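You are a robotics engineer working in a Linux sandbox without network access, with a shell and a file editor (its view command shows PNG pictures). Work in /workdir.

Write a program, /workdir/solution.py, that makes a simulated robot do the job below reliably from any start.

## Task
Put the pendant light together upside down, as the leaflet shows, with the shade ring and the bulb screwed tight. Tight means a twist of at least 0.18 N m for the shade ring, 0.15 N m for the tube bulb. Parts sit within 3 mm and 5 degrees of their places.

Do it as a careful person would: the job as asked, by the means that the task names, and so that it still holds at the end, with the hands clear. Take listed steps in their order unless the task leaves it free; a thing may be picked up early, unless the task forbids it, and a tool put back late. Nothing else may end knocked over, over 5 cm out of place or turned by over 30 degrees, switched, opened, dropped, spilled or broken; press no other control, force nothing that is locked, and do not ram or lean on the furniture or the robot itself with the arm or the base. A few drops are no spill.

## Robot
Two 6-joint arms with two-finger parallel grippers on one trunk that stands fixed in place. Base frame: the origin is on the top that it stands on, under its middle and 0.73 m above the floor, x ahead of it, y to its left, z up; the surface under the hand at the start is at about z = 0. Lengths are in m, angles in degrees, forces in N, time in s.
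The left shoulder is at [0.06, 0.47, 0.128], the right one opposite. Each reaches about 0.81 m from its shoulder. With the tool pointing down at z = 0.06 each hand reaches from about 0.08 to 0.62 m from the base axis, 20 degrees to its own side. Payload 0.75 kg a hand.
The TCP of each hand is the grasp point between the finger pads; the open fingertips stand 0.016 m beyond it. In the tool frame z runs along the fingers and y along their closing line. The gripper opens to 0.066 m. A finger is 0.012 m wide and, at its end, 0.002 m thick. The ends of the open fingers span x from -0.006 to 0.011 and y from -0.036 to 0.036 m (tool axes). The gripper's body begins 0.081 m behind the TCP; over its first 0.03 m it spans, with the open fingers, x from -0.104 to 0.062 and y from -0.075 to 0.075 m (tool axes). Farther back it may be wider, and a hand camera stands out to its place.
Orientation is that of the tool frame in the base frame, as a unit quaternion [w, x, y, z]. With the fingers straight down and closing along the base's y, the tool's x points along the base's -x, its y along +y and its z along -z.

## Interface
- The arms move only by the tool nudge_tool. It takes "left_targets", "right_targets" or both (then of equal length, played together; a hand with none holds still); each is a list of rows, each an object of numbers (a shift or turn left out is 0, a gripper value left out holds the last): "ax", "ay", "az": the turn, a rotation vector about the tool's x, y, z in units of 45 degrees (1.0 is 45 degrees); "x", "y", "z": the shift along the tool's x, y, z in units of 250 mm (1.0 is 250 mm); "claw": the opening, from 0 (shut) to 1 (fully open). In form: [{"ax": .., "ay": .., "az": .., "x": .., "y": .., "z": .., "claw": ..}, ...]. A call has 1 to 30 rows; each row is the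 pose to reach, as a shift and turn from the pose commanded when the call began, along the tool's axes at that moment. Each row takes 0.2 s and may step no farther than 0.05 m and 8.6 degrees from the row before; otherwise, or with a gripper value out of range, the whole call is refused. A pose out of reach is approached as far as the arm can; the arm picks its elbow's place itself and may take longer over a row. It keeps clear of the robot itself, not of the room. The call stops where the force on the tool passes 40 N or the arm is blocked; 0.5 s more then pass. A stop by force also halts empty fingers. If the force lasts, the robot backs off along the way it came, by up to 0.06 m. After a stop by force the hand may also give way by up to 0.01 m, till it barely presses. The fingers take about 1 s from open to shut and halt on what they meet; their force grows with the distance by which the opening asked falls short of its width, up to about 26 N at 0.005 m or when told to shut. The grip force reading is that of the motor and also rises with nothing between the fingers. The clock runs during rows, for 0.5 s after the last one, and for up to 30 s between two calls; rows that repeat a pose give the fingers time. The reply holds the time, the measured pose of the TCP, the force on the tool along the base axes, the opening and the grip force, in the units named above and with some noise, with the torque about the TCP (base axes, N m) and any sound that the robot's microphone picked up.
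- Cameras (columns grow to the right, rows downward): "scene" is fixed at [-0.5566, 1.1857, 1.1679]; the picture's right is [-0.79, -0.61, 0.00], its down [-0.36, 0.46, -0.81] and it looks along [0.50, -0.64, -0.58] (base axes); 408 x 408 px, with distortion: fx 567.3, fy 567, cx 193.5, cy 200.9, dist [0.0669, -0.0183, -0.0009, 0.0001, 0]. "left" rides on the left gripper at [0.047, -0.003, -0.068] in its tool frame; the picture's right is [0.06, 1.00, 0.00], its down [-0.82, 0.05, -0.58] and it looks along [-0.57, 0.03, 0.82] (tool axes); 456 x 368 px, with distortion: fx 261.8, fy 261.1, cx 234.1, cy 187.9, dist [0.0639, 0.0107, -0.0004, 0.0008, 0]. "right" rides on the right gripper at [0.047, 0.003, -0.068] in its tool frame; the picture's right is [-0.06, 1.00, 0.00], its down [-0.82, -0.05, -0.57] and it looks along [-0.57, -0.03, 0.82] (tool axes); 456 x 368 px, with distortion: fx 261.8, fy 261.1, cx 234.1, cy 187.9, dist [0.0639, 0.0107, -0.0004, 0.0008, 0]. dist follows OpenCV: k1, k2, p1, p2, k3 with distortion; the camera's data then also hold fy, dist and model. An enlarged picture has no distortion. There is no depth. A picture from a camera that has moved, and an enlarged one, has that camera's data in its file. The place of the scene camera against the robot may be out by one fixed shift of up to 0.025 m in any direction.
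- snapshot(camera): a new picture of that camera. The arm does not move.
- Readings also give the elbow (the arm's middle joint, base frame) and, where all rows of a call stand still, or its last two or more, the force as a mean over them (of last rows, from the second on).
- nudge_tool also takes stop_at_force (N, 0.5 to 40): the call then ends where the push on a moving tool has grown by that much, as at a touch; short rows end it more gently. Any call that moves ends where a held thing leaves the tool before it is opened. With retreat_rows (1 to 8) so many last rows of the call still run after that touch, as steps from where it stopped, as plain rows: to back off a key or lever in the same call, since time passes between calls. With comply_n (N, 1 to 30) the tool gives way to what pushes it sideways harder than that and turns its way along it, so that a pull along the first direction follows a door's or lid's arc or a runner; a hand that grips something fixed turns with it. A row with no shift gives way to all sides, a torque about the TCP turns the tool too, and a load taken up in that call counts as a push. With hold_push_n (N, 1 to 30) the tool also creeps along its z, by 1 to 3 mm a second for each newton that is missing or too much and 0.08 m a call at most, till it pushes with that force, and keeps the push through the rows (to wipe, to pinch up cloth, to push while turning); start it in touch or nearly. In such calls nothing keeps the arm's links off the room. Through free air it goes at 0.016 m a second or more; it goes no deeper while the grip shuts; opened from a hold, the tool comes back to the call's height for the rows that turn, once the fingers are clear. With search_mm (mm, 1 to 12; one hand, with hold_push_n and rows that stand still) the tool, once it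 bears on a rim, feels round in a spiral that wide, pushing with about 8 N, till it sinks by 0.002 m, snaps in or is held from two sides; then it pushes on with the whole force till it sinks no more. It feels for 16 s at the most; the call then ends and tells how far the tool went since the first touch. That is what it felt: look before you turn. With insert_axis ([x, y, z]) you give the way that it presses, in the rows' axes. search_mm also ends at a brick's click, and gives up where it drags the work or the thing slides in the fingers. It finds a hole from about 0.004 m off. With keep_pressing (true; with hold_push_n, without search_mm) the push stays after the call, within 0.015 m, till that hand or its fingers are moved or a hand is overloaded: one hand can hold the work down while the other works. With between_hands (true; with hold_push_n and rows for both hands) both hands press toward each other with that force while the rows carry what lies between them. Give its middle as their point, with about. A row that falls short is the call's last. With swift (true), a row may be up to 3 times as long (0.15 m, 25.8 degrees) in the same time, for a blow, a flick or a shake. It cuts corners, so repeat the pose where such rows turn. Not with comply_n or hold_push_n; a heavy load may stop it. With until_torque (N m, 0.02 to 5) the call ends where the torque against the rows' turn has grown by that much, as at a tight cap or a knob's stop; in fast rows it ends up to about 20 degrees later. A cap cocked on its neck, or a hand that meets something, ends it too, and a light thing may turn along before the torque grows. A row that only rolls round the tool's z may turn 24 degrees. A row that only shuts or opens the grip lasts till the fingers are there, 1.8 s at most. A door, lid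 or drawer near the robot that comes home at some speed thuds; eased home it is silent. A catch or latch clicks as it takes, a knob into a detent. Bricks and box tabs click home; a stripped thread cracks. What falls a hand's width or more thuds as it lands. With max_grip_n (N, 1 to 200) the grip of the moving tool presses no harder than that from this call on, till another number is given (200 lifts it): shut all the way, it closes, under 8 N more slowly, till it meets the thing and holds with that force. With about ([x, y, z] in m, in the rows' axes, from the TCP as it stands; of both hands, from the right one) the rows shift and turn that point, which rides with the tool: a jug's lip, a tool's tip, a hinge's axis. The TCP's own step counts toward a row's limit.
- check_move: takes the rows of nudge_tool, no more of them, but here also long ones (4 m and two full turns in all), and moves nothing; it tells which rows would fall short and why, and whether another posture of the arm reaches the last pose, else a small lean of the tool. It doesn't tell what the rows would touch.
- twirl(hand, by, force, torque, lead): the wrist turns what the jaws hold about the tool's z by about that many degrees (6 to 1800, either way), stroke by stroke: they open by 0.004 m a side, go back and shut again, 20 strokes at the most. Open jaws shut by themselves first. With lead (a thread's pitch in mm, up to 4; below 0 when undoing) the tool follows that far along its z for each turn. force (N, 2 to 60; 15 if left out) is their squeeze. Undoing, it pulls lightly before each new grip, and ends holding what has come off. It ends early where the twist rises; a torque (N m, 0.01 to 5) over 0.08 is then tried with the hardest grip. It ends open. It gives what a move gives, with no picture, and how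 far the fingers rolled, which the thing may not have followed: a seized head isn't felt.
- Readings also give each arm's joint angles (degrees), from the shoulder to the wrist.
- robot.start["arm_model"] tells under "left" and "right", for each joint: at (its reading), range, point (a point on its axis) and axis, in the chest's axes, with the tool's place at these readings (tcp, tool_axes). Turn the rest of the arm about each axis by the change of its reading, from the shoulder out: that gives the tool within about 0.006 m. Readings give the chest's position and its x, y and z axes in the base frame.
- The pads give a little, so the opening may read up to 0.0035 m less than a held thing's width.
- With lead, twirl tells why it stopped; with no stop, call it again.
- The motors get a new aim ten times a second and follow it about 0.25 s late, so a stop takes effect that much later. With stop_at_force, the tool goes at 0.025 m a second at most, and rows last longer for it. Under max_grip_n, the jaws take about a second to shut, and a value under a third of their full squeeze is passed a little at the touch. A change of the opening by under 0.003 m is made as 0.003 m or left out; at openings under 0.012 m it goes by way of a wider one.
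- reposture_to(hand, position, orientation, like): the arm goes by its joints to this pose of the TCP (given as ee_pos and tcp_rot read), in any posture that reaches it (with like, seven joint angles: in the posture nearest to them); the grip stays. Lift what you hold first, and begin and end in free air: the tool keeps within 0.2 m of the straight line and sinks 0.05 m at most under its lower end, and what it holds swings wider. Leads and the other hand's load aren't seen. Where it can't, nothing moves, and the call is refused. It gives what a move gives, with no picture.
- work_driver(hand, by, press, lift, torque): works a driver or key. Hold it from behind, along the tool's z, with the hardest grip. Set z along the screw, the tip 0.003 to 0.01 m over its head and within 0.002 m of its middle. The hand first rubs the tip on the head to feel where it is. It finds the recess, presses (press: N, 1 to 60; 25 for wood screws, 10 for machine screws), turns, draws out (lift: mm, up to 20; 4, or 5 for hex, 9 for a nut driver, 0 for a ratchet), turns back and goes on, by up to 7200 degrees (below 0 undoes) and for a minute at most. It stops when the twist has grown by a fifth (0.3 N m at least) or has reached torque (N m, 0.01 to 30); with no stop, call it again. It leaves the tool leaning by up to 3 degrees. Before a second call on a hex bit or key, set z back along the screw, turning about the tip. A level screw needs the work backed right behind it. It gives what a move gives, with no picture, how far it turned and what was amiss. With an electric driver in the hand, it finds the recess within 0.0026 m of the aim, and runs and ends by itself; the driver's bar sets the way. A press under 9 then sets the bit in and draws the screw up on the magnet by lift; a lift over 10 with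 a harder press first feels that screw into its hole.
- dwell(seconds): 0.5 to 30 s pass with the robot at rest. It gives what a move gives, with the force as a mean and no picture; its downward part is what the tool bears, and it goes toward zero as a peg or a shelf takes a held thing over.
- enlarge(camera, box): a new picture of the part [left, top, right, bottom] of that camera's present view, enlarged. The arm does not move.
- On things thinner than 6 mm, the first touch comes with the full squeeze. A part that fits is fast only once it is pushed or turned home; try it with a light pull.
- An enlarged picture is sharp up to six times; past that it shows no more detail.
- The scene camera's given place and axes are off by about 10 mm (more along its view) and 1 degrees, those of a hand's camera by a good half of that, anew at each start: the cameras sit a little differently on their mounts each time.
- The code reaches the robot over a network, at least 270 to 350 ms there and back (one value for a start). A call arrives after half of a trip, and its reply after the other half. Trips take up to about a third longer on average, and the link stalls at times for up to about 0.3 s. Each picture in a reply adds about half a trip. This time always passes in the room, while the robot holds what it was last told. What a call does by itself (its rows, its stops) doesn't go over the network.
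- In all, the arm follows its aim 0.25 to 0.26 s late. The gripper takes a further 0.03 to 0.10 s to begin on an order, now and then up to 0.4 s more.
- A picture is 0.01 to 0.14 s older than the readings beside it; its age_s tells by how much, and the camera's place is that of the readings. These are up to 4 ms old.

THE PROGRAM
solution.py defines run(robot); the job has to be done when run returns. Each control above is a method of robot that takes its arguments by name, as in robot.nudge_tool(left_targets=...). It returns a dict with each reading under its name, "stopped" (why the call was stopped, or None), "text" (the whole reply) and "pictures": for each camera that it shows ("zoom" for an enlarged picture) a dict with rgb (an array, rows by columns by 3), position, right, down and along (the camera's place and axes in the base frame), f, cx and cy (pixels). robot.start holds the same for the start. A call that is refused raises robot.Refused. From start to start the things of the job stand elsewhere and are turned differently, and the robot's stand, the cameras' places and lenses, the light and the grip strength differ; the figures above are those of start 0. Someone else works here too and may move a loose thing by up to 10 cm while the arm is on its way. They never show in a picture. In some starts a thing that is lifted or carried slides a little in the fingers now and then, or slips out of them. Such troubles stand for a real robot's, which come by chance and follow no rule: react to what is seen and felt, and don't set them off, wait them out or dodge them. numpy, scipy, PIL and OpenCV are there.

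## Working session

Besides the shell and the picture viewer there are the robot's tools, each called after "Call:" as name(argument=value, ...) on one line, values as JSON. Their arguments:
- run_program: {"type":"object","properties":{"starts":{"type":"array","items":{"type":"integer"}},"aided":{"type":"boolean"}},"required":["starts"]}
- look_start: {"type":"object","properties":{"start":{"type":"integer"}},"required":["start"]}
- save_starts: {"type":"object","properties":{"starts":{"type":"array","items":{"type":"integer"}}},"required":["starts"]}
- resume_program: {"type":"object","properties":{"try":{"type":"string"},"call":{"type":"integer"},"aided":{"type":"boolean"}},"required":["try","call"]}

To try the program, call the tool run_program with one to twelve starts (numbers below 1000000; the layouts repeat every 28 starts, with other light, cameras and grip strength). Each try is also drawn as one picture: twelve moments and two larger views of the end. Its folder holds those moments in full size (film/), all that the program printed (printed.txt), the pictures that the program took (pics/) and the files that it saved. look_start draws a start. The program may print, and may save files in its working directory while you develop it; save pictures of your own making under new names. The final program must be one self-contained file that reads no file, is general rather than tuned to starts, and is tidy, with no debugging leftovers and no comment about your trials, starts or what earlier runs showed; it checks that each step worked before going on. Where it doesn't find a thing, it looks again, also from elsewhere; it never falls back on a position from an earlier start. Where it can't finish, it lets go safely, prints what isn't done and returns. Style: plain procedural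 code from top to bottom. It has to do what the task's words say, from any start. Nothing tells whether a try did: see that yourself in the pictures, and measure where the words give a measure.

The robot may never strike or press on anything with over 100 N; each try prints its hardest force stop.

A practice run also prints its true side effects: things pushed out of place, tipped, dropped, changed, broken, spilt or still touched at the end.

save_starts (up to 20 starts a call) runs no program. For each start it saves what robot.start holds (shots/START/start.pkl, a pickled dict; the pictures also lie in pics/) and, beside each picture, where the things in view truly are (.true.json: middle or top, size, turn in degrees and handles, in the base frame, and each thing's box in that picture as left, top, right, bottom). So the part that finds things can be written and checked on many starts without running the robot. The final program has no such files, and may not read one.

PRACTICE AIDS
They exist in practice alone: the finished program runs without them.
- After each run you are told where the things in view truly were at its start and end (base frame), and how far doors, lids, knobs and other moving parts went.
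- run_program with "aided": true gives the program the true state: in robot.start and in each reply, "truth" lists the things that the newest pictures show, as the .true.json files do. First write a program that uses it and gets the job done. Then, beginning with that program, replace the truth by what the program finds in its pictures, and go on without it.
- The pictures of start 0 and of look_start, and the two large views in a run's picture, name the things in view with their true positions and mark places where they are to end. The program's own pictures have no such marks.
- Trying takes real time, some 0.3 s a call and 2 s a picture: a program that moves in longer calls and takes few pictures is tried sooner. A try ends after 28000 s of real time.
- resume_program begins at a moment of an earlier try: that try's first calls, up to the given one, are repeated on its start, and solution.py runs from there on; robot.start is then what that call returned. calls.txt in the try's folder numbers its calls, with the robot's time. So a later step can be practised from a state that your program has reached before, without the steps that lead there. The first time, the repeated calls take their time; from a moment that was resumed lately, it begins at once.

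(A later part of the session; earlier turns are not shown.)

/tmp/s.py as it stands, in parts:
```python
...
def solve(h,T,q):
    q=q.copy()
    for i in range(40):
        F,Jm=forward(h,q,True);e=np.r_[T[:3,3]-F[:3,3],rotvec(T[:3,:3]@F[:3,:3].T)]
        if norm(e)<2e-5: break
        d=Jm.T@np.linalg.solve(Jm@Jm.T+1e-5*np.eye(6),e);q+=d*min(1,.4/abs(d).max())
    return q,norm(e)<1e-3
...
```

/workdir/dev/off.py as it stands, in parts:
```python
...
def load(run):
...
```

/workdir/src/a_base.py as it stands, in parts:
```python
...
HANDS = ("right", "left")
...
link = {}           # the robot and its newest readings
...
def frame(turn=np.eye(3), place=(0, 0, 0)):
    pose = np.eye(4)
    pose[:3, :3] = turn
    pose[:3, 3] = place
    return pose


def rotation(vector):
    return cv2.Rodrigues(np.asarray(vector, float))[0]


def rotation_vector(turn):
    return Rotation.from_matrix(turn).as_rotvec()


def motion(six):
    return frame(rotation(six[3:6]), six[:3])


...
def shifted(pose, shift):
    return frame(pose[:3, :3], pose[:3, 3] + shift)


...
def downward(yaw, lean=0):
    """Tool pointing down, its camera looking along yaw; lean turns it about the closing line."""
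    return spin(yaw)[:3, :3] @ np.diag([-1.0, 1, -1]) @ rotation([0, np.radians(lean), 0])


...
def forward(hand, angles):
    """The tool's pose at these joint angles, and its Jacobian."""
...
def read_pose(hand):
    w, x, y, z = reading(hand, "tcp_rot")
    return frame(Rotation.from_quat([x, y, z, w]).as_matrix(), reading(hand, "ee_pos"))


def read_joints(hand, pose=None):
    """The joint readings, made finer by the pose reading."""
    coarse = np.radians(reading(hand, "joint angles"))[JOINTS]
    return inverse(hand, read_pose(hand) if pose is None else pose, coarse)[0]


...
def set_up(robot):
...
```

```bash
cd /workdir && grep -n "" runs/028_start9/trace.txt | sed -n '/PICK.* ring/,$p' | head -48 | cut -c1-170; grep -A30 "fingers missed" runs/028_start9/trace.txt | cut -c1-170; grep -B12 "fingers missed" runs/028_start9/trace.txt | cut -c1-170
```

```text
57:192  314 PICK right ring True
58:195  320   again ring s75 n72 [-100.1 -230.4   25.7] t0 true [-105 -226   19] t0
59:197  322   again ring s73 n71 [-100.  -229.6   23.5] t0 true [-105 -226   19] t0
60:201  328   claw right 0 w 0.0517 tcp [-100.2 -233.    29.2] true [-104 -226   19] t0
61:204  331   hold ring s98 n83 [ 1.7 -0.  18.9] lean 14.9 side -0.2 | [-101.  -238.3   78.5] t1 true [-105 -238   79] t0
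62:209  344   hold ring s100 n78 [ 1.4 -0.1 19.6] lean 14.4 side -0.2 | [  1.2   1.1 172.3] t1 true [  1  -1 172] t0
63:209  344   down True [  1.5   0.8 172.3] t1 true [  1  -1 172] t0
64:217  353   lowered [ -0.2   0.1 159.3] t1 true [  0  -1 155] t3 F [1.2, 2.2, -1.6]
65:218  353   hold ring s98 n66 [ 1.2 -0.1 23.3] lean 11.9 side -0.3 | [  0.1   0.4 155.7] t3 true [  0  -1 156] t3
66:218  353   down True [ -0.2   0.9 157.2] t3 true [  0  -1 156] t3
67:225  361   lowered [ -0.8  -0.1 151.4] t3 true [ -1  -2 149] t3 F [11.8, 21.4, -2.0]
68:226  361   hold ring s100 n61 [ 1.1  0.1 23.2] lean 15.1 side -0.8 | [ -0.6  -0.  151.5] t0 true [ -1   0 149] t1
69:227  362   claw right 0.066 w 0.0656 tcp [ -5.1  -5.8 165. ] true [  0   0 148] t0
70:230  369 SEAT ring s96 n81 z+8.8 true [  0   0 148] t0
71:238  382   claw right 0 w 0.0507 tcp [  0.9   1.7 153.7] true [  0   1 149] t0
72:243  393   claw right 0.063 w 0.0626 tcp [ -1.2   2.1 156.1] true [  0   7 145] t17
73:249  403   claw right 0 w 0.0517 tcp [  0.1   2.1 158.5] true [ -1   1 140] t4
74:254  414   claw right 0.063 w 0.0626 tcp [  0.9   2.5 157.9] true [ -1   1 138] t0
75:256  420   claw right 0 w 0.0513 tcp [ -0.2   2.3 155.6] true [ -1   1 138] t0
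76:261  432   claw right 0.063 w 0.0636 tcp [  1.6   1.9 155.1] true [  0   0 138] t0
77:265  439   claw right 0 w 0.051 tcp [  1.1   2.2 155.6] true [ -1   0 138] t0
78:270  451   claw right 0.063 w 0.0629 tcp [  0.4   4.  153.2] true [  0   1 138] t0
79:275  460   claw right 0 w 0.052 tcp [ -0.5   2.5 154.1] true [  1   1 138] t0
80:280  472   claw right 0.063 w 0.0629 tcp [  1.3   3.1 153.4] true [  1   1 138] t0
81:283  479   claw right 0 w 0.0507 tcp [  0.8   3.4 155.2] true [  0   1 138] t0
82:288  492   claw right 0.063 w 0.0626 tcp [  0.4   5.1 154.7] true [  1   0 138] t0
83:298  506   claw right 0 w 0.0524 tcp [  1.1   3.7 152.6] true [  0   0 138] t0
84:303  517   claw right 0.063 w 0.0632 tcp [  1.    3.2 151.2] true [  1  -1 138] t0
85:306  524   claw right 0 w 0.0507 tcp [ -0.9   2.3 156.3] true [ -1   0 138] t0
86:311  536   claw right 0.063 w 0.0626 tcp [  0.9   1.8 154.5] true [  1   0 138] t0
87:314  543   claw right 0 w 0.052 tcp [  0.5   3.4 153.9] true [  0   1 138] t0
88:319  554   claw right 0.063 w 0.0629 tcp [  0.5   4.1 152.6] true [  0   1 138] t0
89:320  556   claw right 0.066 w 0.066 tcp [ -0.4   4.4 152.2] true [  0   1 138] t0
90:322  560 TROUBLE s96 n81 RuntimeError: the ring doesn't get tight ['screw']
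91:323  561   claw right 0.066 w 0.066 tcp [ -0.7   0.4 179.7] true [  0   1 138] t0
92:331  578   claw right 0 w 0.051 tcp [ -0.3   2.6 156. ] true [  1   0 138] t0
93:336  590   claw right 0.063 w 0.0629 tcp [  0.8   2.  156. ] true [  1   0 138] t0
94:345  602   claw right 0 w 0.0517 tcp [  0.4   3.  157.4] true [  0   0 138] t0
95:350  614   claw right 0.063 w 0.0626 tcp [  1.8   3.2 157. ] true [  1   0 138] t0
96:356  624   claw right 0 w 0.0517 tcp [ -0.7   1.5 153.8] true [  0   1 139] t0
97:361  636   claw right 0.063 w 0.0626 tcp [  1.1   1.4 152.9] true [  1   1 138] t0
98:365  644   claw right 0 w 0.051 tcp [  0.8   3.3 155.5] true [  0   1 138] t0
99:370  656   claw right 0.063 w 0.0629 tcp [  1.1   4.2 153.4] true [  0   0 138] t0
100:373  663   claw right 0 w 0.0517 tcp [ -0.6   3.3 155.4] true [  0   1 138] t0
101:378  674   claw right 0.063 w 0.0626 tcp [ -1.    3.2 155.6] true [  0   1 138] t0
102:384  684   claw right 0 w 0.051 tcp [ -0.1   2.8 155. ] true [  0   1 138] t0
103:389  696   claw right 0.063 w 0.0632 tcp [  0.8   1.3 155.1] true [  1   1 138] t0
104:392  702   claw right 0 w 0.052 tcp [ -0.7   2.6 154.6] true [  0   2 138] t0
1018 2036 TROUBLE s96 n81 RuntimeError: the fingers missed the ring ['screw', 'stroke']
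1019 2038   claw right 0.066 w 0.066 tcp [ -0.9  -0.7 189.9] true [  1   0 138] t0
1023 2046 sought ring [  0.2  -0.8 144.3] t0 true [  1   0 138] t0
1025 2048 SEAT ring s95 n66 z+0.3 true [  1   0 138] t0
1038 2066   claw right 0 w 0.051 tcp [ -1.6   1.3 155.8] true [  0   0 148] t0
1043 2078   claw right 0.063 w 0.0629 tcp [ -1.3   2.  154.2] true [  0   0 146] t0
1048 2086   claw right 0 w 0.052 tcp [ -0.9   2.1 154.4] true [  0   0 146] t0
1053 2099   claw right 0.063 w 0.0632 tcp [ -1.6   2.8 153. ] true [  0   0 144] t0
1060 2109   claw right 0 w 0.051 tcp [ -1.1   2.  153.4] true [  0   0 144] t0
1065 2122   claw right 0.063 w 0.0629 tcp [ -1.1   2.4 151.4] true [  0   0 142] t0
1070 2131   claw right 0 w 0.052 tcp [ -0.4   2.9 157.2] true [  0   0 142] t0
1075 2143   claw right 0.063 w 0.0632 tcp [ -1.    2.7 155.5] true [  0   0 140] t0
1079 2152   claw right 0 w 0.051 tcp [ -0.7   2.2 154.6] true [  0   0 140] t0
1082 2158 STOP stopped in row 9 (right hand): the torque grew by the amount asked; the commanded pose is now the measured one
1084 2163   tight True idle 0.11 twist 0.50 q6 81 true [  0   0 138] t0
1085 2164   claw right 0.063 w 0.0629 tcp [ -1.3   4.6 152.9] true [  0   0 138] t0
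1086 2166   claw right 0.066 w 0.066 tcp [ -0.8   4.1 152.7] true [  0   0 138] t0
1091 2172 SEAT ring s100 n71 z-0.8 true [  0   0 138] t0
1094 2176 socket right s81 n49 [-0.4  1.7  4.4]
1097 2180 socket right s97 n68 [-0.7 -2.7  3.2]
1097 2180 PICK right bulb True
1100 2188   again bulb s99 n107 [  67.8 -413.5   23.1] t89 true [  63 -414   22] t90
1102 2190   again bulb s98 n117 [  67.6 -413.4   22.8] t88 true [  63 -414   22] t90
1109 2199   claw right 0 w 0.0408 tcp [  60.  -419.2   19.4] true [  63 -415   21] t90
1112 2203   hold bulb s96 n82 [54.4 -0.3 41.4] lean -52.5 side -0.1 | [  48.9 -430.4   78.7] t88 true [  41 -435   81] t90
1116 2213   hold bulb s68 n62 [53.8 -0.3 41.8] lean -53.1 side -0.0 | [  2.8   1.9 228.7] t0 true [  2  -1 229] t1
1116 2213   down False [  2.8   1.9 228.7] t0 true [  2  -1 229] t1
1121 2218   lowered [  0.3   0.7 207.9] t1 true [ -1  -2 208] t2 F [-0.8, 0.7, 0.4]
1122 2218   hold bulb s76 n68 [53.4 -0.5 43.7] lean -51.3 side 0.2 | [  0.3   0.6 207.1] t1 true [ -1  -2 208] t2
1122 2218   down False [  0.3   0.6 207.1] t1 true [ -1  -2 208] t2
1130 2227   lowered [  0.6   1.4 191.8] t1 true [ -1  -1 193] t2 F [1.6, 0.5, 2.7]
968 1932 TROUBLE s96 n81 RuntimeError: the ring doesn't get tight ['screw']
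969 1933   claw right 0.066 w 0.066 tcp [ -2.    0.9 184.8] true [  0   0 138] t0
980 1953   claw right 0 w 0.051 tcp [  0.2   4.2 157.2] true [ -1   1 138] t0
985 1964   claw right 0.063 w 0.0632 tcp [ -0.4   2.5 157.2] true [  0  -1 138] t0
990 1974   claw right 0 w 0.0513 tcp [  0.5   3.4 156. ] true [ -1  -1 139] t0
995 1986   claw right 0.063 w 0.0632 tcp [  0.1   4.9 153.9] true [  0   0 138] t0
998 1993   claw right 0 w 0.0517 tcp [ -0.6   3.3 156.1] true [  0   1 138] t0
1003 2005   claw right 0.063 w 0.0626 tcp [  0.8   2.3 156.1] true [  1   0 138] t0
1005 2010   claw right 0 w 0.0513 tcp [ -0.5   2.4 154.6] true [  1   1 138] t0
1010 2022   claw right 0.063 w 0.0632 tcp [  0.5   1.7 154.7] true [  0   1 138] t0
1015 2031   claw right 0 w 0.0 tcp [ -1.6   0.9 160.7] true [  0   1 138] t0
1016 2033   claw right 0.066 w 0.066 tcp [ -1.3   1.2 161.3] true [  1   0 138] t0
1018 2036 TROUBLE s96 n81 RuntimeError: the fingers missed the ring ['screw', 'stroke']
```

```bash
cd /workdir && sed -n '/PICK.* collar/,/SEAT collar/p' runs/028_start7/trace.txt | cut -c1-170
```

```text
 38   79 PICK right collar True
 41   85   again collar s97 n94 [  48.3 -302.8   23.5] t0 true [  45 -304   18] t0
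 43   88   again collar s82 n89 [  48.7 -302.4   20.9] t0 true [  45 -304   18] t0
 49   97   claw right 0 w 0.0514 tcp [  49.9 -307.7   26.6] true [  44 -304   18] t0
 52  101   hold collar s96 n88 [ 0.1 -0.1 16.8] lean 14.2 side -0.2 | [  52.  -313.7   76. ] t1 true [  48 -314   77] t1
 57  113   hold collar s96 n31 [ 0.1 -0.  16.9] lean 14.7 side -0.4 | [  0.6   3.4 171.1] t0 true [  1   4 171] t0
 57  113   down True [ -0.7   4.  170.5] t0 true [  1   4 171] t0
 65  122   lowered [  0.5   0.3 150.8] t1 true [  2   0 151] t1 F [1.1, 2.5, -0.7]
 66  122   hold collar s81 n48 [-1.4  0.2 18.6] lean 19.6 side -0.8 | [  0.    0.1 148.7] t5 true [  2   0 151] t1
 66  122   down True [  0.1   0.2 149.3] t5 true [  2   0 151] t1
 73  134   lowered [  0.5   1.1 137.4] t4 true [  1   0 140] t16 F [-2.3, -2.0, 3.7]
 74  134   hold collar none [-1.4  0.2 18.6] lean 19.6 side -0.8 | [  0.5   1.1 137.4] t4 true [  1   0 140] t16
 76  137   hold collar s96 n29 [-2.7 -0.  16.7] lean 18.2 side -0.8 | [  0.3   1.5 171.1] t3 true [  3   1 174] t16
 76  137   down True [  0.1   1.4 170.4] t3 true [  3   1 174] t16
 78  139   hold collar s88 n38 [-4.2 -0.  18.1] lean 18.7 side -1.0 | [ -2.1  -0.  167. ] t0 true [  2  -1 171] t13
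 78  139   down True [ -1.9   0.4 166.9] t0 true [  2  -1 171] t13
 83  145   lowered [  0.    0.3 153.5] t0 true [  4  -1 158] t13 F [1.9, 4.5, 0.6]
 84  145   hold collar s89 n25 [-6.6 -0.6 20.4] lean 20.0 side -1.0 | [ -1.2   1.2 150.5] t1 true [  4  -1 158] t13
 84  145   down True [ -1.3   0.9 150.9] t1 true [  4  -1 158] t13
 97  164   lowered [ -1.4   0.9 137. ] t2 true [  3  -2 144] t13 F [-1.8, -3.7, 7.8]
 98  164   hold collar s100 n20 [-6.1 -0.6 20. ] lean 17.8 side -1.3 | [ -1.3   0.9 137.6] t2 true [  3  -2 144] t13
100  167   hold collar s92 n25 [-7.2 -0.6 21. ] lean 19.2 side -1.5 | [ -1.4  -0.4 164.7] t1 true [  4  -3 173] t14
100  167   down True [ -1.5  -0.2 164.4] t1 true [  4  -3 173] t14
105  175   lowered [  0.1   0.1 161. ] t1 true [  6  -3 169] t13 F [0.6, 1.0, -0.6]
106  175   hold collar s82 n29 [-9.  -0.8 22.8] lean 19.3 side -1.5 | [ -0.9   0.5 158.8] t1 true [  6  -2 169] t13
106  175   down True [ -1.    0.3 158.7] t1 true [  6  -2 169] t13
122  201   lowered [  0.6   0.7 131. ] t3 true [  7  -3 143] t25 F [0.5, -0.1, 7.6]
123  201   hold collar none [-9.  -0.8 22.8] lean 19.3 side -1.5 | [  0.6   0.7 131. ] t3 true [  7  -3 143] t25
125  204   hold collar s69 n23 [-7.9 -0.5 21.6] lean 16.4 side -1.4 | [  1.7   2.7 171.4] t5 true [  8   0 182] t25
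125  204   down True [  1.5   2.7 171.2] t5 true [  8   0 182] t25
127  206   hold collar none [-7.9 -0.5 21.6] lean 16.4 side -1.4 | [  2.8  -0.8 165.8] t0 true [ 10  -2 176] t28
127  206   down True [  2.4  -0.7 165.7] t0 true [ 10  -2 176] t28
133  213   lowered [ -0.3   0.8 155.4] t1 true [  8  -1 166] t29 F [-2.1, -3.0, -0.7]
134  213   hold collar none [-7.9 -0.5 21.6] lean 16.4 side -1.4 | [ -0.3   0.8 155.4] t1 true [  8  -1 166] t29
134  213   down True [  0.2   0.7 155.6] t1 true [  8  -1 166] t29
143  228   lowered [  0.2   1.  131.5] t1 true [  8  -1 142] t30 F [-1.0, -2.3, 6.0]
144  228   hold collar none [-7.9 -0.5 21.6] lean 16.4 side -1.4 | [  0.2   1.  131.5] t1 true [  8  -1 142] t30
145  232 TROUBLE none RuntimeError: the collar doesn't go on ['fit_part', 'put_on']
153  249   claw right 0.066 w 0.0661 tcp [-109.6 -242.9   28.5] true [-109 -244   18] t0
155  252 laid [-106.5 -245.    17.2] t0 true [-110 -245   18] t0
157  258 socket right s92 n73 [-1.  -1.5  2.9]
157  258 PICK right collar True
160  264   again collar s83 n91 [-107.9 -244.4   19.9] t0 true [-110 -245   18] t0
162  267   again collar s86 n94 [-107.8 -243.8   19.8] t0 true [-110 -245   18] t0
165  274   claw right 0 w 0.0514 tcp [-106.2 -239.5   28.2] true [-110 -245   18] t0
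168  277   hold collar s84 n79 [ 2.3 -0.  16.7] lean 0.9 side -0.1 | [-106.2 -242.5   76.6] t1 true [-109 -246   77] t0
172  284   hold collar s95 n65 [ 2.4 -0.1 16.5] lean 0.5 side -0.2 | [  1.2   3.5 170.2] t1 true [  2   2 171] t1
172  284   down True [  0.8   2.6 170.7] t1 true [  2   2 171] t1
176  288   lowered [  0.1  -0.1 159.3] t1 true [  0  -1 159] t1 F [2.6, 5.8, -0.1]
177  288   hold collar s100 n57 [ 2.1 -0.1 16.8] lean 0.8 side -0.3 | [  0.2   0.1 158.9] t1 true [  0  -1 159] t1
177  288   down True [  0.3   0.1 158.6] t1 true [  0  -1 159] t1
193  318   lowered [ -0.5  -0.3 124. ] t1 true [  0  -1 124] t1 F [0.4, 2.7, -2.1]
194  318   hold collar none [ 2.1 -0.1 16.8] lean 0.8 side -0.3 | [ -0.5  -0.3 124. ] t1 true [  0  -1 124] t1
195  320   claw right 0.066 w 0.0655 tcp [ -0.6  -0.4 135.2] true [  0  -1 118] t0
199  324 SEAT collar s95 n44 z-0.0 true [  0  -1 118] t0
```

```bash
cd /workdir && cat dev/lg.py; python3 dev/lg.py 028_start9 231 250 ring | cut -c1-210; python3 dev/lg.py 028_start9 1024 1040 ring | cut -c1-210; grep SOUND runs/028_start*/trace.txt | cut -c1-200; python3 dev/ev.py 3 1.2 028_start7 57 66 74 76 84 172
```

```text
# lg.py run first last name : call log with the truth of one thing
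import pickle,sys,numpy as np
np.set_printoptions(precision=1,suppress=True,linewidth=220)
L=pickle.load(open('/workdir/runs/%s/log.pkl'%sys.argv[1],'rb'))
for i in range(int(sys.argv[2]),int(sys.argv[3])+1):
    n,k,r=L[i]
    if n!='nudge_tool':continue
    h='left' if 'left_targets' in k else 'right';rows=k[h+'_targets'];last=rows[-1]
    t=[t for t in r.get('truth',[]) if sys.argv[4] in t['name']]
    print(i,h[0],len(rows),np.array([last[c] for c in 'xyz'])*250,np.array(r[h+'_ee_pos'])*1000,'F',r[h+'_ft_force'],'w%.1f g%.0f'%(r[h+'_grip_width']*1000,r[h+'_gripper_force']),*([(np.array(t[0]['centre'])*1000).astype(int),'t%d'%t[0]['tilt']] if t else []),'STOP'*bool(r['stopped']))
231 r 5 [-109.1   -3.8   38.4] [322.  -25.4 200.5] F [-5.2, -6.3, -3.3] w65.6 g0 [316 -11 148] t0 
232 r 1 [-0.8  6.3  8.3] [322.5 -21.4 182.6] F [5.5, 8.6, 2.1] w65.6 g0 [316 -11 148] t0 
233 r 4 [-0.5 -2.8 41.6] [320.7 -22.6 145. ] F [3.6, 6.2, 4.2] w65.6 g0 [316 -11 148] t0 
234 r 9 [0. 0. 0.] [320.3 -23.3 145.4] F [2.0, 0.4, 0.7] w65.6 g0 [316 -11 148] t0 
235 r 2 [ -2.1  -0.5 -14.5] [319.8 -24.8 149.9] F [0.6, -0.5, -1.7] w65.6 g0 [316 -11 148] t0 
236 r 1 [ 1.2 -0.7 -2.7] [319.6 -24.  153. ] F [0.5, 0.8, -2.3] w65.6 g0 [316 -11 148] t0 
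237 r 1 [-0.   0.3 -1.1] [319.7 -23.8 153.5] F [1.0, 0.5, -1.9] w65.6 g0 [316 -11 148] t0 
238 r 1 [-0.  0.  0.] [321.6 -24.2 155.3] F [2.8, 5.2, 0.4] w50.7 g33 [316 -10 149] t0 
239 r 9 [-0.   0.   0.6] [321.5 -24.6 155.7] F [0.1, 0.5, 0.6] w50.7 g33 [316 -10 150] t0 
240 r 9 [ 0.  -0.   0.6] [321.  -24.6 157.1] F [0.0, -0.4, -0.8] w50.7 g33 [315 -10 151] t0 
241 r 9 [-0.  -0.   0.6] [320.5 -23.1 158.5] F [0.5, -0.6, -0.8] w50.7 g33 [315  -9 152] t1 
242 r 8 [-0.   0.   0.5] [320.9 -22.3 157.4] F [3.5, 6.1, 1.5] w50.7 g32 [315  -9 151] t1 
243 r 1 [-0. -0. -0.] [319.5 -23.8 157.6] F [-1.6, -3.6, -2.2] w62.6 g0 [316  -4 145] t17 
244 r 16 [-0. -0. -0.] [320.6 -22.2 157.1] F [4.6, 7.9, 2.4] w62.6 g0 [314  -6 144] t16 
245 r 1 [-1.1  0.4 -0. ] [319.2 -24.3 157.1] F [0.0, -1.1, -1.0] w62.6 g0 [314  -6 144] t16 
246 r 1 [ 1.6 -0.6 -0. ] [319.4 -23.9 157.3] F [-0.8, -2.5, -1.3] w62.6 g0 [314  -6 144] t16 
247 r 1 [ 1.3 -0.1 -0. ] [320.7 -21.8 158. ] F [1.2, 2.2, 0.4] w62.6 g0 [314  -6 144] t16 
248 r 1 [-1.3  0.9 -0. ] [320.7 -23.8 159.7] F [-1.4, -2.2, -1.9] w62.6 g0 [314  -6 144] t16 
249 r 1 [0. 0. 0.] [320.8 -23.8 159.9] F [-1.5, -1.9, 0.0] w51.7 g33 [315 -10 140] t4 
250 r 9 [0.  0.  0.6] [321.5 -23.7 159.5] F [1.3, -1.5, 0.3] w51.7 g33 [316  -9 140] t4 
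1024 r 2 [41.6 -6.  22.9] [ 267.8 -111.8  222. ] F [3.4, 3.9, 1.2] w66.0 g0 [316  -9 138] t0 
1026 r 5 [-96.4   4.6  40.1] [317.9 -27.8 197.4] F [-3.2, -7.3, -3.0] w66.0 g0 [316  -9 138] t0 
1027 r 1 [-7.9 -6.  14.6] [325.3 -22.  186.3] F [-0.7, -0.5, 1.5] w66.0 g0 [316  -9 138] t0 
1028 r 2 [-7.7  6.4 16.1] [327.1 -13.1 156.5] F [6.5, 8.0, 0.6] w66.0 g0 [316  -9 138] t0 
1029 r 9 [-0. -0.  0.] [320.8 -12.3 171.2] F [0.2, 0.3, 2.2] w66.0 g0 [314 -11 141] t7 
1030 r 2 [-9.1  9.4 -0.1] [316.2 -18.6 172.6] F [2.1, 9.4, 9.6] w65.3 g0 [315 -10 148] t0 
1031 r 3 [-0.2  1.8 20.3] [320.1 -27.5 147.6] F [-3.3, -5.0, -1.6] w66.0 g0 [315 -10 148] t0 
1032 r 3 [ -2.   -7.8 -19. ] [320.7 -24.6 151.1] F [1.3, 0.9, -1.6] w66.0 g0 [315 -10 148] t0 
1033 r 1 [ 0.4 -1.5 -0. ] [320.  -21.3 155.7] F [5.1, 8.0, 2.4] w66.0 g0 [315 -10 148] t0 
1034 r 1 [-1.   1.9 -0. ] [319.1 -24.  156.1] F [-1.0, 0.1, -1.3] w66.0 g0 [315 -10 148] t0 
1035 r 1 [ 1.7  0.3 -0. ] [320.5 -22.4 156.8] F [3.0, 5.1, 0.9] w66.0 g0 [315 -10 148] t0 
1036 r 1 [-0.9  0.3 -0. ] [320.6 -22.2 156.8] F [4.5, 7.6, 1.2] w66.0 g0 [315 -10 148] t0 
1037 r 1 [-1.1  0.4 -0. ] [320.3 -24.6 157.1] F [1.7, 1.2, 0.0] w66.0 g0 [315 -10 148] t0 
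1038 r 1 [ 0. -0.  0.] [319.1 -24.6 157.4] F [-2.2, -3.9, -1.8] w51.0 g33 [314 -10 148] t0 
1039 r 9 [ 0.  -0.   0.6] [318.9 -23.5 156.8] F [4.1, 4.1, -0.1] w51.0 g33 [314 -10 148] t0 
1040 r 9 [-0.   0.   0.6] [319.  -23.2 156.7] F [3.8, 4.4, -0.1] w51.0 g33 [313 -10 148] t1 
```

View /workdir/pics/m.png

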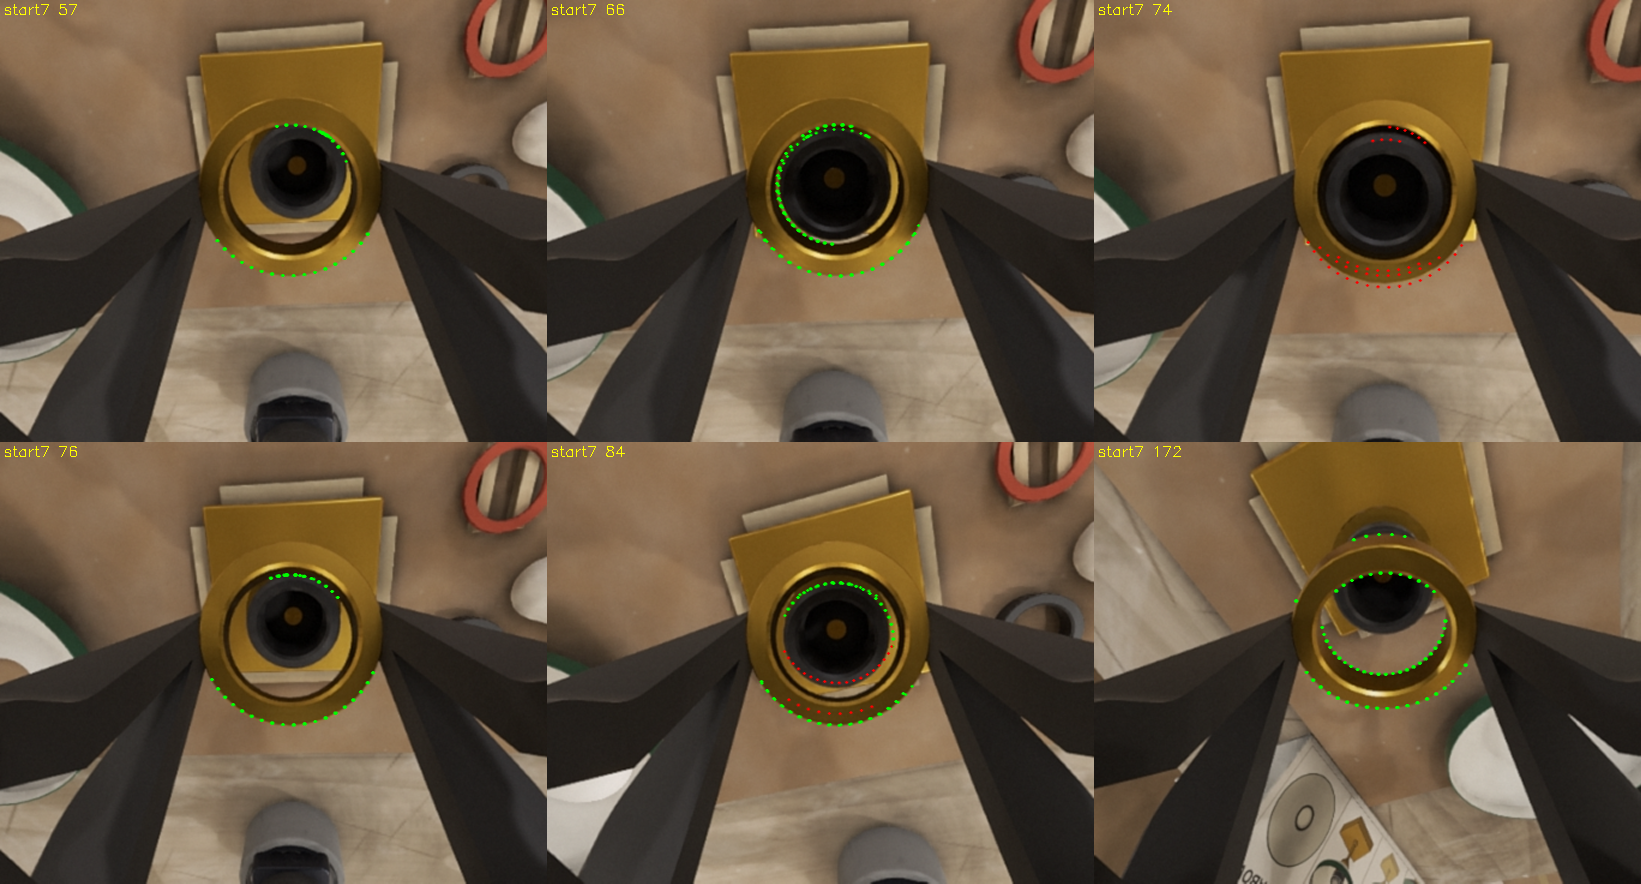

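```bash
cd /workdir && sed -n '/PICK.* collar/,/SEAT collar/p' runs/028_start13/trace.txt | cut -c1-170; sed -n '/PICK.* shade/,/SEAT shade/p' runs/028_start14/trace.txt | cut -c1-170; grep -B3 -A3 "TROUBLE.*no longer" runs/028_start{7,8,14}/trace.txt -h | cut -c1-150
```

```text
 60  124 PICK right collar True
 63  130   again collar s89 n86 [-145.2 -209.4   21.7] t0 true [-148 -209   18] t0
 65  132   again collar s91 n90 [-145.3 -209.4   19.3] t0 true [-148 -209   18] t0
 68  139   claw right 0 w 0.0503 tcp [-146.  -215.3   26.5] true [-145 -211   18] t1
 71  142   hold collar s88 n82 [-1.6 -0.2 15.8] lean 14.8 side -0.0 | [-156.  -221.3   77.8] t0 true [-157 -219   80] t0
 72  142 STOP stopped in row 5 (right hand): the held thing left the tool; the commanded pose is now the measured one
 72  145 TROUBLE s88 n82 RuntimeError: the collar has slipped out of the fingers ['fit_part', 'put_on', 'travel', 'rise', 'move', 'play', 'lose_hold']
 73  146   claw right 0.026 w 0.0258 tcp [-160.6 -221.8  170. ] true [-164 -217   14] t18
 77  155 sought collar [-163.3 -218.    14.4] t18 true [-164 -217   14] t18
 79  161 socket right s93 n93 [0.3 1.3 2.7]
 79  161 PICK right collar True
 83  171   again collar s81 n78 [-162.8 -218.    15.7] t19 true [-164 -217   14] t18
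 85  174   again collar s90 n87 [-162.6 -218.1   15.1] t19 true [-164 -217   14] t18
 89  181   claw right 0 w 0.052 tcp [-162.  -219.8   23.1] true [-164 -217   14] t18
 92  184   hold collar s96 n89 [ 0.  -0.1 16.1] lean 14.6 side 0.1 | [-163.9 -219.5   73.5] t18 true [-165 -217   76] t18
 97  195   hold collar s100 n23 [ 0.3 -0.2 16.5] lean 14.8 side 0.2 | [  0.8   2.8 171.9] t0 true [  2   3 172] t0
 97  195   down True [  0.1   2.1 170.8] t0 true [  2   3 172] t0
101  200   lowered [  0.5   0.8 157.9] t1 true [  3   2 159] t0 F [3.8, 8.5, 1.3]
102  200   hold collar s100 n26 [-0.4 -0.2 17.2] lean 16.8 side 0.0 | [  0.3   0.6 157. ] t3 true [  3   2 159] t0
102  200   down True [  0.6   0.9 156.9] t3 true [  3   2 159] t0
111  214   lowered [  0.1   0.8 137.3] t1 true [  1   1 141] t20 F [-1.0, -2.8, 0.6]
112  214   hold collar s100 n23 [ 0.8 -0.  12.5] lean 18.6 side -0.0 | [  0.3   0.7 142.2] t2 true [  1   1 141] t20
114  216   hold collar s100 n31 [-3.3 -0.2 15.8] lean 19.5 side -0.0 | [  0.6  -0.6 165.5] t3 true [  4   2 169] t20
114  216   down True [  0.6  -0.3 165.4] t3 true [  4   2 169] t20
116  218   hold collar s78 n29 [-6.9 -0.7 18.7] lean 19.0 side -0.2 | [ -2.1   1.  161.8] t0 true [  3   5 168] t17
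116  218   down True [ -1.9   0.9 162. ] t0 true [  3   5 168] t17
118  221   lowered [ -0.2  -0.7 159. ] t1 true [  5   3 166] t17 F [1.6, 5.4, -0.1]
119  221   hold collar s72 n24 [-8.1 -0.  20. ] lean 20.9 side -0.2 | [ -0.   -1.5 157.3] t1 true [  5   3 166] t16
119  221   down True [  0.   -1.1 157.3] t1 true [  5   3 166] t16
131  237   lowered [ -1.1  -1.1 135.3] t0 true [  4   3 144] t15 F [-0.6, -3.3, 2.1]
132  237   hold collar s100 n25 [-6.8 -0.6 18.5] lean 17.2 side -0.2 | [ -1.4  -0.5 137.2] t4 true [  4   3 144] t15
134  239   hold collar s89 n25 [-5.5 -0.6 17.7] lean 20.6 side -0.5 | [ -1.2  -0.8 166.1] t1 true [  3   1 172] t16
134  239   down True [ -1.1  -1.2 165.7] t1 true [  3   1 172] t16
140  246   lowered [  0.3  -0.5 153.5] t1 true [  4   2 159] t16 F [-0.9, -1.8, 0.1]
141  246   hold collar s76 n57 [-10.8  -1.7  27.8] lean 21.4 side -0.5 | [ -1.3  -0.8 142.1] t1 true [  4   2 159] t16
141  246   down True [ -1.3  -0.7 142.8] t1 true [  4   2 159] t16
149  258   lowered [ -0.9   1.9 123.2] t1 true [  4   5 142] t30 F [-2.5, -4.1, 5.0]
150  258   hold collar none [-10.8  -1.7  27.8] lean 21.4 side -0.5 | [ -0.9   1.9 123.2] t1 true [  4   5 142] t30
151  261   claw right 0.066 w 0.066 tcp [ -0.1   0.8 147.1] true [  9   7 137] t55
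154  268 TROUBLE none RuntimeError: the collar is not seen on the body ['fit_part', 'check_seat']
155  270   claw right 0.066 w 0.066 tcp [ -49.1 -100.4  220.7] true [  9   7 137] t55
201  355 sought collar [  8.4  24.4 146.4] t45 true [  9   7 137] t55
201  355 PICK left collar True
204  362 TROUBLE s88 n32 RuntimeError: the collar is no longer there ['fit_part', 'pick_up', 'approach', 'look_again']
205  365   claw left 0.066 w 0.066 tcp [ 11.6  27.6 214.9] true [  9   7 137] t55
257  473 sought collar [  8.7   2.9 131.3] t43 true [  9   7 137] t55
257  473 PICK left collar True
260  480   again collar s91 n88 [ 10.    9.5 137.6] t53 true [  9   7 137] t55
262  483   again collar s83 n41 [ 12.3  11.5 140.3] t47 true [  9   7 137] t55
264  486   again collar s88 n85 [ 10.7  10.2 138.4] t53 true [  9   7 137] t55
266  489   again collar s83 n62 [ 12.8  11.3 140.4] t46 true [  9   7 137] t55
268  491   again collar s91 n89 [ 10.1  10.4 137.3] t53 true [  9   7 137] t55
270  494   again collar s90 n60 [ 11.9  11.2 139.8] t46 true [  9   7 137] t55
272  496   again collar s96 n92 [ 10.6  10.1 138.3] t53 true [  9   7 137] t55
272  496 TROUBLE s96 n92 RuntimeError: the collar doesn't lie still ['fit_part', 'pick_up', 'approach']
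273  498   claw left 0.066 w 0.066 tcp [ 48.7  47.5 211.3] true [  9   7 137] t55
274  501 PICK left collar True
276  506   again collar s82 n29 [ 10.9  10.  141. ] t50 true [  9   7 137] t55
278  508   again collar s82 n43 [ 11.6  11.5 139.5] t40 true [  9   7 137] t55
284  518   claw left 0 w 0.052 tcp [ 11.6  11.2 152.3] true [  7   8 139] t49
287  521   hold collar s95 n80 [-6.   0.7 19. ] lean 41.2 side -1.1 | [ 13.3  12.9 199.5] t51 true [ 12  13 200] t50
290  528   hold collar s100 n31 [-6.2  0.4 18.6] lean 42.5 side -1.3 | [  0.1  -0.5 172.5] t1 true [ -1  -1 173] t3
290  528   down True [ -2.4  -2.2 172.1] t1 true [ -1  -1 173] t3
297  536   lowered [ -0.6   0.7 156.5] t2 true [  1   1 157] t2 F [-1.6, 1.3, -0.5]
298  536   hold collar s97 n46 [-13.5   0.2  29.3] lean 42.1 side -1.0 | [ -1.3  -0.7 143.7] t2 true [  1   1 157] t2
298  536   down True [ -1.1  -0.6 144.3] t2 true [  1   1 157] t2
307  548   lowered [ -1.   -1.6 119.6] t2 true [ -1   0 132] t9 F [0.4, -0.2, 0.8]
308  548   hold collar none [-13.5   0.2  29.3] lean 42.1 side -1.0 | [ -1.   -1.6 119.6] t2 true [ -1   0 132] t9
309  549   claw left 0.066 w 0.066 tcp [  5.2   4.9 142.5] true [ -1   0 118] t0
313  556 SEAT collar s94 n47 z-0.3 true [ -1   0 118] t0
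104  188 PICK left shade True
107  194   again shade s96 n55 [ -3.2 271.9  33.2] t0 true [ -1 271  34] t0
109  196   again shade s100 n55 [ -3.4 271.9  33.2] t0 true [ -1 271  34] t0
114  203   claw left 0 w 0.0036 tcp [  1.2 363.   55.3] true [ -6 270  34] t0
117  206 TROUBLE s100 n55 RuntimeError: the shade has slipped out of the fingers ['fit_part', 'pick_up', 'measure_hold', 'lose_hold']
118  208   claw left 0.026 w 0.0259 tcp [  2.2 365.6 118.3] true [  2 299  34] t0
122  216 sought shade [  0.3 300.1  31.9] t0 true [  2 299  34] t0
124  221 socket left s89 n53 [-1.3  1.1  2.3]
124  221 PICK left shade True
127  227   again shade s100 n54 [ -0.5 300.1  32.7] t0 true [  2 299  34] t0
129  228   again shade s100 n55 [ -0.7 299.7  32.7] t0 true [  2 299  34] t0
133  234   claw left 0 w 0.0025 tcp [-43.3 380.8  55.8] true [  3 301  34] t1
136  238   hold shade s97 n40 [ -1.1 -91.1  49.6] lean -0.8 side -0.5 | [  2.8 304.3  86.7] t1 true [  4 304  90] t1
140  245   hold shade s100 n48 [ -0.5 -90.3  54. ] lean -1.8 side -1.5 | [  5.7   0.3 181.6] t1 true [  5   0 183] t2
140  245   down True [  5.3  -0.2 181.2] t1 true [  5   0 183] t2
142  247   hold shade s100 n48 [ -0.5 -90.3  54.2] lean -1.7 side -1.4 | [  1.5   2.6 183.7] t1 true [  1   3 186] t1
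142  247   down True [  1.6   2.8 183.6] t1 true [  1   3 186] t1
149  254   lowered [ -0.5   0.4 173.3] t0 true [ -1   1 175] t1 F [-1.1, 0.0, -0.9]
150  254   hold shade s100 n49 [ -0.5 -90.3  54.5] lean -1.7 side -1.4 | [ -0.5   0.4 173. ] t1 true [ -1   1 175] t1
150  254   down True [ -0.5   0.  173. ] t1 true [ -1   1 175] t1
158  263   lowered [ -0.3   0.7 146.8] t0 true [ -1   2 149] t1 F [0.0, -1.7, -0.3]
159  263   hold shade s96 n27 [ -0.8 -90.9  54.6] lean -1.9 side -0.1 | [ -0.1   0.4 146.7] t1 true [ -1   2 149] t1
160  265   claw left 0.026 w 0.0255 tcp [ 45.1  80.2 176.8] true [ -1   1 146] t0
163  269 SEAT shade s88 n69 z-1.1 true [ -1   1 146] t0
195  320   claw right 0.066 w 0.0655 tcp [ -0.6  -0.4 135.2] true [  0  -1 118] t0
199  324 SEAT collar s95 n44 z-0.0 true [  0  -1 118] t0
199  324 PICK right bulb False
202  330 TROUBLE none RuntimeError: the bulb is no longer there ['fit_part', 'make_room', 'move_aside', 'pick_up', 'approach', 'look_again']
203  333   claw right 0.0395 w 0.0395 tcp [  -7.9 -272.   101.8] true [ -16 -206   34] t90
207  339 sought bulb [ -14.9 -207.8   36.1] t88 true [ -16 -206   34] t90
207  339 PICK right bulb False
--
 35   59 found collar [-101.8  102.2   21. ] t0 true [-101  102   18] t0
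 35   59 found ring [-138.4 -100.9   26.9] t0 true [-139 -106   19] t0
 35   59 PICK right bulb False
 39   80 TROUBLE none RuntimeError: the bulb is no longer there ['fit_part', 'make_room', 'move_aside', 'pick_up', 'approach', 'look_again']
 40   82   claw right 0.0616 w 0.0616 tcp [-134.3 -191.7   97.8] true [-144 -215   34] t90
 44   90 sought bulb [-142.8 -213.7   34.6] t90 true [-144 -215   34] t90
 44   90 PICK right bulb False
--
216  357 socket right s97 n47 [-3.8 -2.7  1.8]
216  357 PICK right ring True
219  362   again ring s80 n77 [ -93.8 -192.7   23.1] t0 true [ -91 -189   19] t0
221  364 TROUBLE none RuntimeError: the ring is no longer there ['fit_part', 'pick_up', 'approach', 'look_again']
222  366   claw right 0.066 w 0.066 tcp [ -99.7 -192.5   69.1] true [ -13 -243   19] t0
227  376 sought ring [ -18.1 -244.2   26.8] t0 true [ -13 -243   19] t0
230  381 socket right s97 n44 [-2.5 -2.6  1.3]
```

```bash
cd /workdir && cat > /tmp/a.py <<'E'
import pickle,glob,numpy as np
np.set_printoptions(precision=2,suppress=True,linewidth=200)
for h in('right','left'):
    S=[]
    for d in glob.glob('runs/028_start*'):
        E=pickle.load(open(d+'/ev.pkl','rb'))
        s=np.degrees([e[2][0][h]['sag'] for e in E if e[0]=='look'])
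        if d.endswith('start9') and h=='right':print([(e[1],np.degrees(e[2][0][h]['sag'])) for e in E if e[0]=='look' and 220<e[1]<1030])
        S.append(s)
    print(h);print(np.percentile(np.vstack(S),[0,1,10,50,90,99,100],axis=0))
E
python3 /tmp/a.py; python3 dev/lg.py 028_start9 1016 1023 ring | cut -c1-200
```

```text
[(226, array([-0.35, -0.42, -0.64,  0.76,  0.28, -0.3 ])), (230, array([-0.5 , -0.23, -0.21,  0.89,  0.02, -0.25])), (1023, array([-0.9 ,  1.2 , -5.15,  0.98,  3.2 ,  0.23])), (1025, array([-0.72,  0.1 , -2.72,  0.98,  2.41,  0.02]))]
right
[[-1.2  -3.21 -5.4  -6.73 -1.94 -2.08]
 [-0.59 -1.76 -1.7  -2.72 -1.26 -0.9 ]
 [-0.28 -0.91 -1.23 -0.73 -0.57 -0.41]
 [ 0.02 -0.2  -0.19  0.09  0.01  0.06]
 [ 0.86  0.77  0.64  0.76  0.46  1.07]
 [ 1.42  1.16  1.5   1.19  1.02  3.41]
 [ 2.54  1.73  3.01  2.33  3.2   8.14]]
left
[[-0.84 -1.17 -2.72 -1.47 -1.05 -4.68]
 [-0.64 -0.56 -2.29 -1.47 -0.75 -1.76]
 [-0.03  0.07 -1.89 -1.15 -0.02 -0.11]
 [ 1.44  0.82 -1.03 -0.16  0.28  0.9 ]
 [ 2.2   1.24 -0.31  0.2   0.64  1.64]
 [ 2.44  1.69  0.42  0.66  1.03  2.14]
 [ 2.44  3.54  1.63  3.61  1.03  2.14]]
1016 r 1 [ 0.  0. -0.] [319.4 -24.7 162.8] F [-1.5, -3.1, -0.8] w66.0 g0 [316  -9 138] t0 
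1017 r 8 [ 0.  0. -0.] [319.3 -23.4 160.5] F [0.1, -0.9, 0.9] w66.0 g0 [316  -9 138] t0 
1018 r 3 [  2.6  -3.3 -30.9] [319.6 -26.4 191.2] F [-4.8, -7.4, -2.8] w66.0 g0 [316  -9 138] t0 
1019 r 1 [-0.  0.  0.] [320.  -26.6 191.3] F [-4.2, -7.9, -3.2] w66.0 g0 [316  -9 138] t0 
1020 r 1 [  1.6   0.5 -10.3] [319.7 -27.1 201.3] F [-4.5, -6.7, -3.2] w66.0 g0 [316  -9 138] t0 
1021 r 15 [ 389.  -148.6  -98.8] [ 253.8 -433.1  312.2] F [2.3, -0.2, 1.2] w66.0 g0 [316  -9 138] t0 
1022 r 15 [-357.9  -26.1   90. ] [285.9 -75.6 244.4] F [-4.5, -6.6, -2.7] w66.0 g0 [316  -9 138] t0 
```

```bash
cd /workdir && cat > dev/t10.py <<'E'
exec(open('/workdir/dev/ev.py').read().split("if __name__")[0])
np.set_printoptions(precision=2)
class Rb:pass
for run in sys.argv[1:]:
    L=pickle.load(open('/workdir/runs/%s/log.pkl'%run,'rb'));rb=Rb();rb.start=L[0][2];set_up(rb)
    for h in HANDS:
        link['now']=L[0][2];P0=read_pose(h);rel=np.eye(4);D=[];qp=read_joints(h)
        for n,k,r in L[1:]:
            if n=='nudge_tool' and h+'_targets' in k:
                if r['stopped']:break
                row=k[h+'_targets'][-1];rel=rel@motion(np.array([row[c] for c in('x','y','z','ax','ay','az')])*np.r_[[.25]*3,[np.pi/4]*3])
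                link['now']=r;q=read_joints(h)
                if abs(q-qp).max()>0.05 and read_pose(h)[2,3]>0.06 and abs(q[5]-qp[5])<1.2:D.append((rel.copy(),q,np.tanh((q-qp)/0.01)))
                qp=q
        def res(x,out=False):
            C0=shifted(frame(rotation(x[3:6])@downward(0),P0[:3,3]),x[:3]);R=[]
            for rel,q,d in D:
                p,J=forward(h,q);T=C0@rel
                dq=np.linalg.solve(J,np.r_[T[:3,3]-p[:3,3],rotation_vector(T[:3,:3]@p[:3,:3].T)])
                g=J[2]   # gravity lever
                R.append(dq-x[6:12]*d-g*np.r_[0,x[12],x[13],x[14],x[14],0])
            R=np.array(R)
            return R if out else (R/np.radians([.1,.2,.2,.2,.2,.2])).ravel()
        s=least_squares(res,np.zeros(15),loss='soft_l1',x_scale=0.01);x=s.x
        print(run[4:],h,len(D),'P0',P0[:3,3]*1000,np.degrees(rotation_vector(P0[:3,:3]@downward(0).T)),'| d',x[:3]*1000,np.degrees(x[3:6]),'play',np.degrees(x[6:12]),'g',np.degrees(x[12:]),'rms',np.degrees(res(x,True).std(0)))
E
python3 dev/t10.py 028_start{1,5,10,15,16,17}
```

```text
start1 right 37 P0 [ 311.1 -166.5  239.4] [-0.92  0.8   0.34] | d [-0.99  0.46  7.31] [-0.   -0.07  0.27] play [0.34 0.61 0.52 0.15 0.18 0.33] g [2.52 1.39 2.9 ] rms [0.18 0.45 0.54 0.16 0.34 0.2 ]
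start1 left 22 P0 [341.5  87.7 237.8] [ 1.15  0.8  -0.46] | d [-0.95  0.71 10.75] [-0.07 -0.11 -0.43] play [0.3  0.61 0.56 0.03 0.16 0.33] g [2.22 1.97 0.7 ] rms [0.16 0.25 0.23 0.15 0.19 0.17]
start5 right 36 P0 [ 292.6 -198.5  262.7] [-0.8   0.8   0.34] | d [0.46 0.69 7.06] [ 0.28 -0.09  0.2 ] play [0.32 0.8  0.42 0.04 0.05 0.4 ] g [2.14 2.25 3.4 ] rms [0.2  0.35 0.36 0.15 0.23 0.24]
start5 left 26 P0 [271.6  99.3 284.2] [ 1.15  0.69 -0.34] | d [-0.06  1.26  9.17] [-0.06  0.01 -0.11] play [0.28 0.54 0.65 0.05 0.17 0.1 ] g [ 2.49  2.47 -2.13] rms [0.17 0.26 0.24 0.14 0.18 0.27]
start10 right 45 P0 [ 350.2 -227.6  240.1] [-0.69  0.8   0.34] | d [0.71 0.12 8.56] [ 0.25 -0.26  0.19] play [0.29 0.65 0.46 0.11 0.08 0.38] g [2.6  2.46 2.95] rms [0.24 0.45 0.51 0.21 0.36 0.33]
start10 left 17 P0 [281.6  63.4 271. ] [ 1.26  0.69 -0.46] | d [-1.53  1.98  8.76] [ 0.02  0.06 -0.35] play [0.22 0.44 0.64 0.1  0.2  0.25] g [ 2.5   1.65 -1.84] rms [0.22 0.34 0.42 0.17 0.2  0.33]
start15 right 25 P0 [ 308.3 -171.6  239.7] [-0.8   0.8   0.34] | d [0.09 0.16 6.01] [-0.1   0.1   0.32] play [0.23 0.74 0.51 0.09 0.13 0.36] g [2.16 1.54 1.41] rms [0.1  0.34 0.31 0.11 0.22 0.19]
start15 left 25 P0 [349.1  50.6 237.5] [ 1.15  0.8  -0.46] | d [-0.61  1.89  8.99] [ 0.05  0.02 -0.39] play [0.25 0.58 0.51 0.08 0.17 0.34] g [ 1.75  1.66 -0.08] rms [0.19 0.35 0.21 0.17 0.15 0.3 ]
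start16 right 30 P0 [ 332.4 -354.6  315.6] [-0.46  1.03  0.  ] | d [-0.57 -0.27  5.1 ] [-0.09 -0.01  0.22] play [0.32 0.73 0.61 0.18 0.24 0.29] g [2.86 1.15 2.65] rms [0.16 0.33 0.37 0.13 0.25 0.22]
start16 left 14 P0 [287.1  26.6 237.5] [ 1.26  0.57 -0.46] | d [-2.19  2.1  10.12] [-0.04 -0.05 -0.47] play [0.41 0.61 0.57 0.04 0.11 0.4 ] g [2.76 0.8  4.21] rms [0.17 0.24 0.14 0.15 0.12 0.12]
start17 right 47 P0 [ 370.4 -271.3  260.1] [-0.57  1.03  0.23] | d [-0.07  1.11  7.8 ] [ 0.21 -0.09  0.24] play [0.33 0.72 0.53 0.12 0.11 0.39] g [2.25 2.81 1.92] rms [0.22 0.33 0.31 0.15 0.28 0.24]
start17 left 14 P0 [283.8  49.  264.1] [ 1.15  0.57 -0.46] | d [-0.32  1.33 11.51] [-0.19 -0.27 -0.36] play [0.28 0.55 0.55 0.28 0.17 0.49] g [2.25 2.66 0.21] rms [0.24 0.27 0.23 0.16 0.16 0.26]
```

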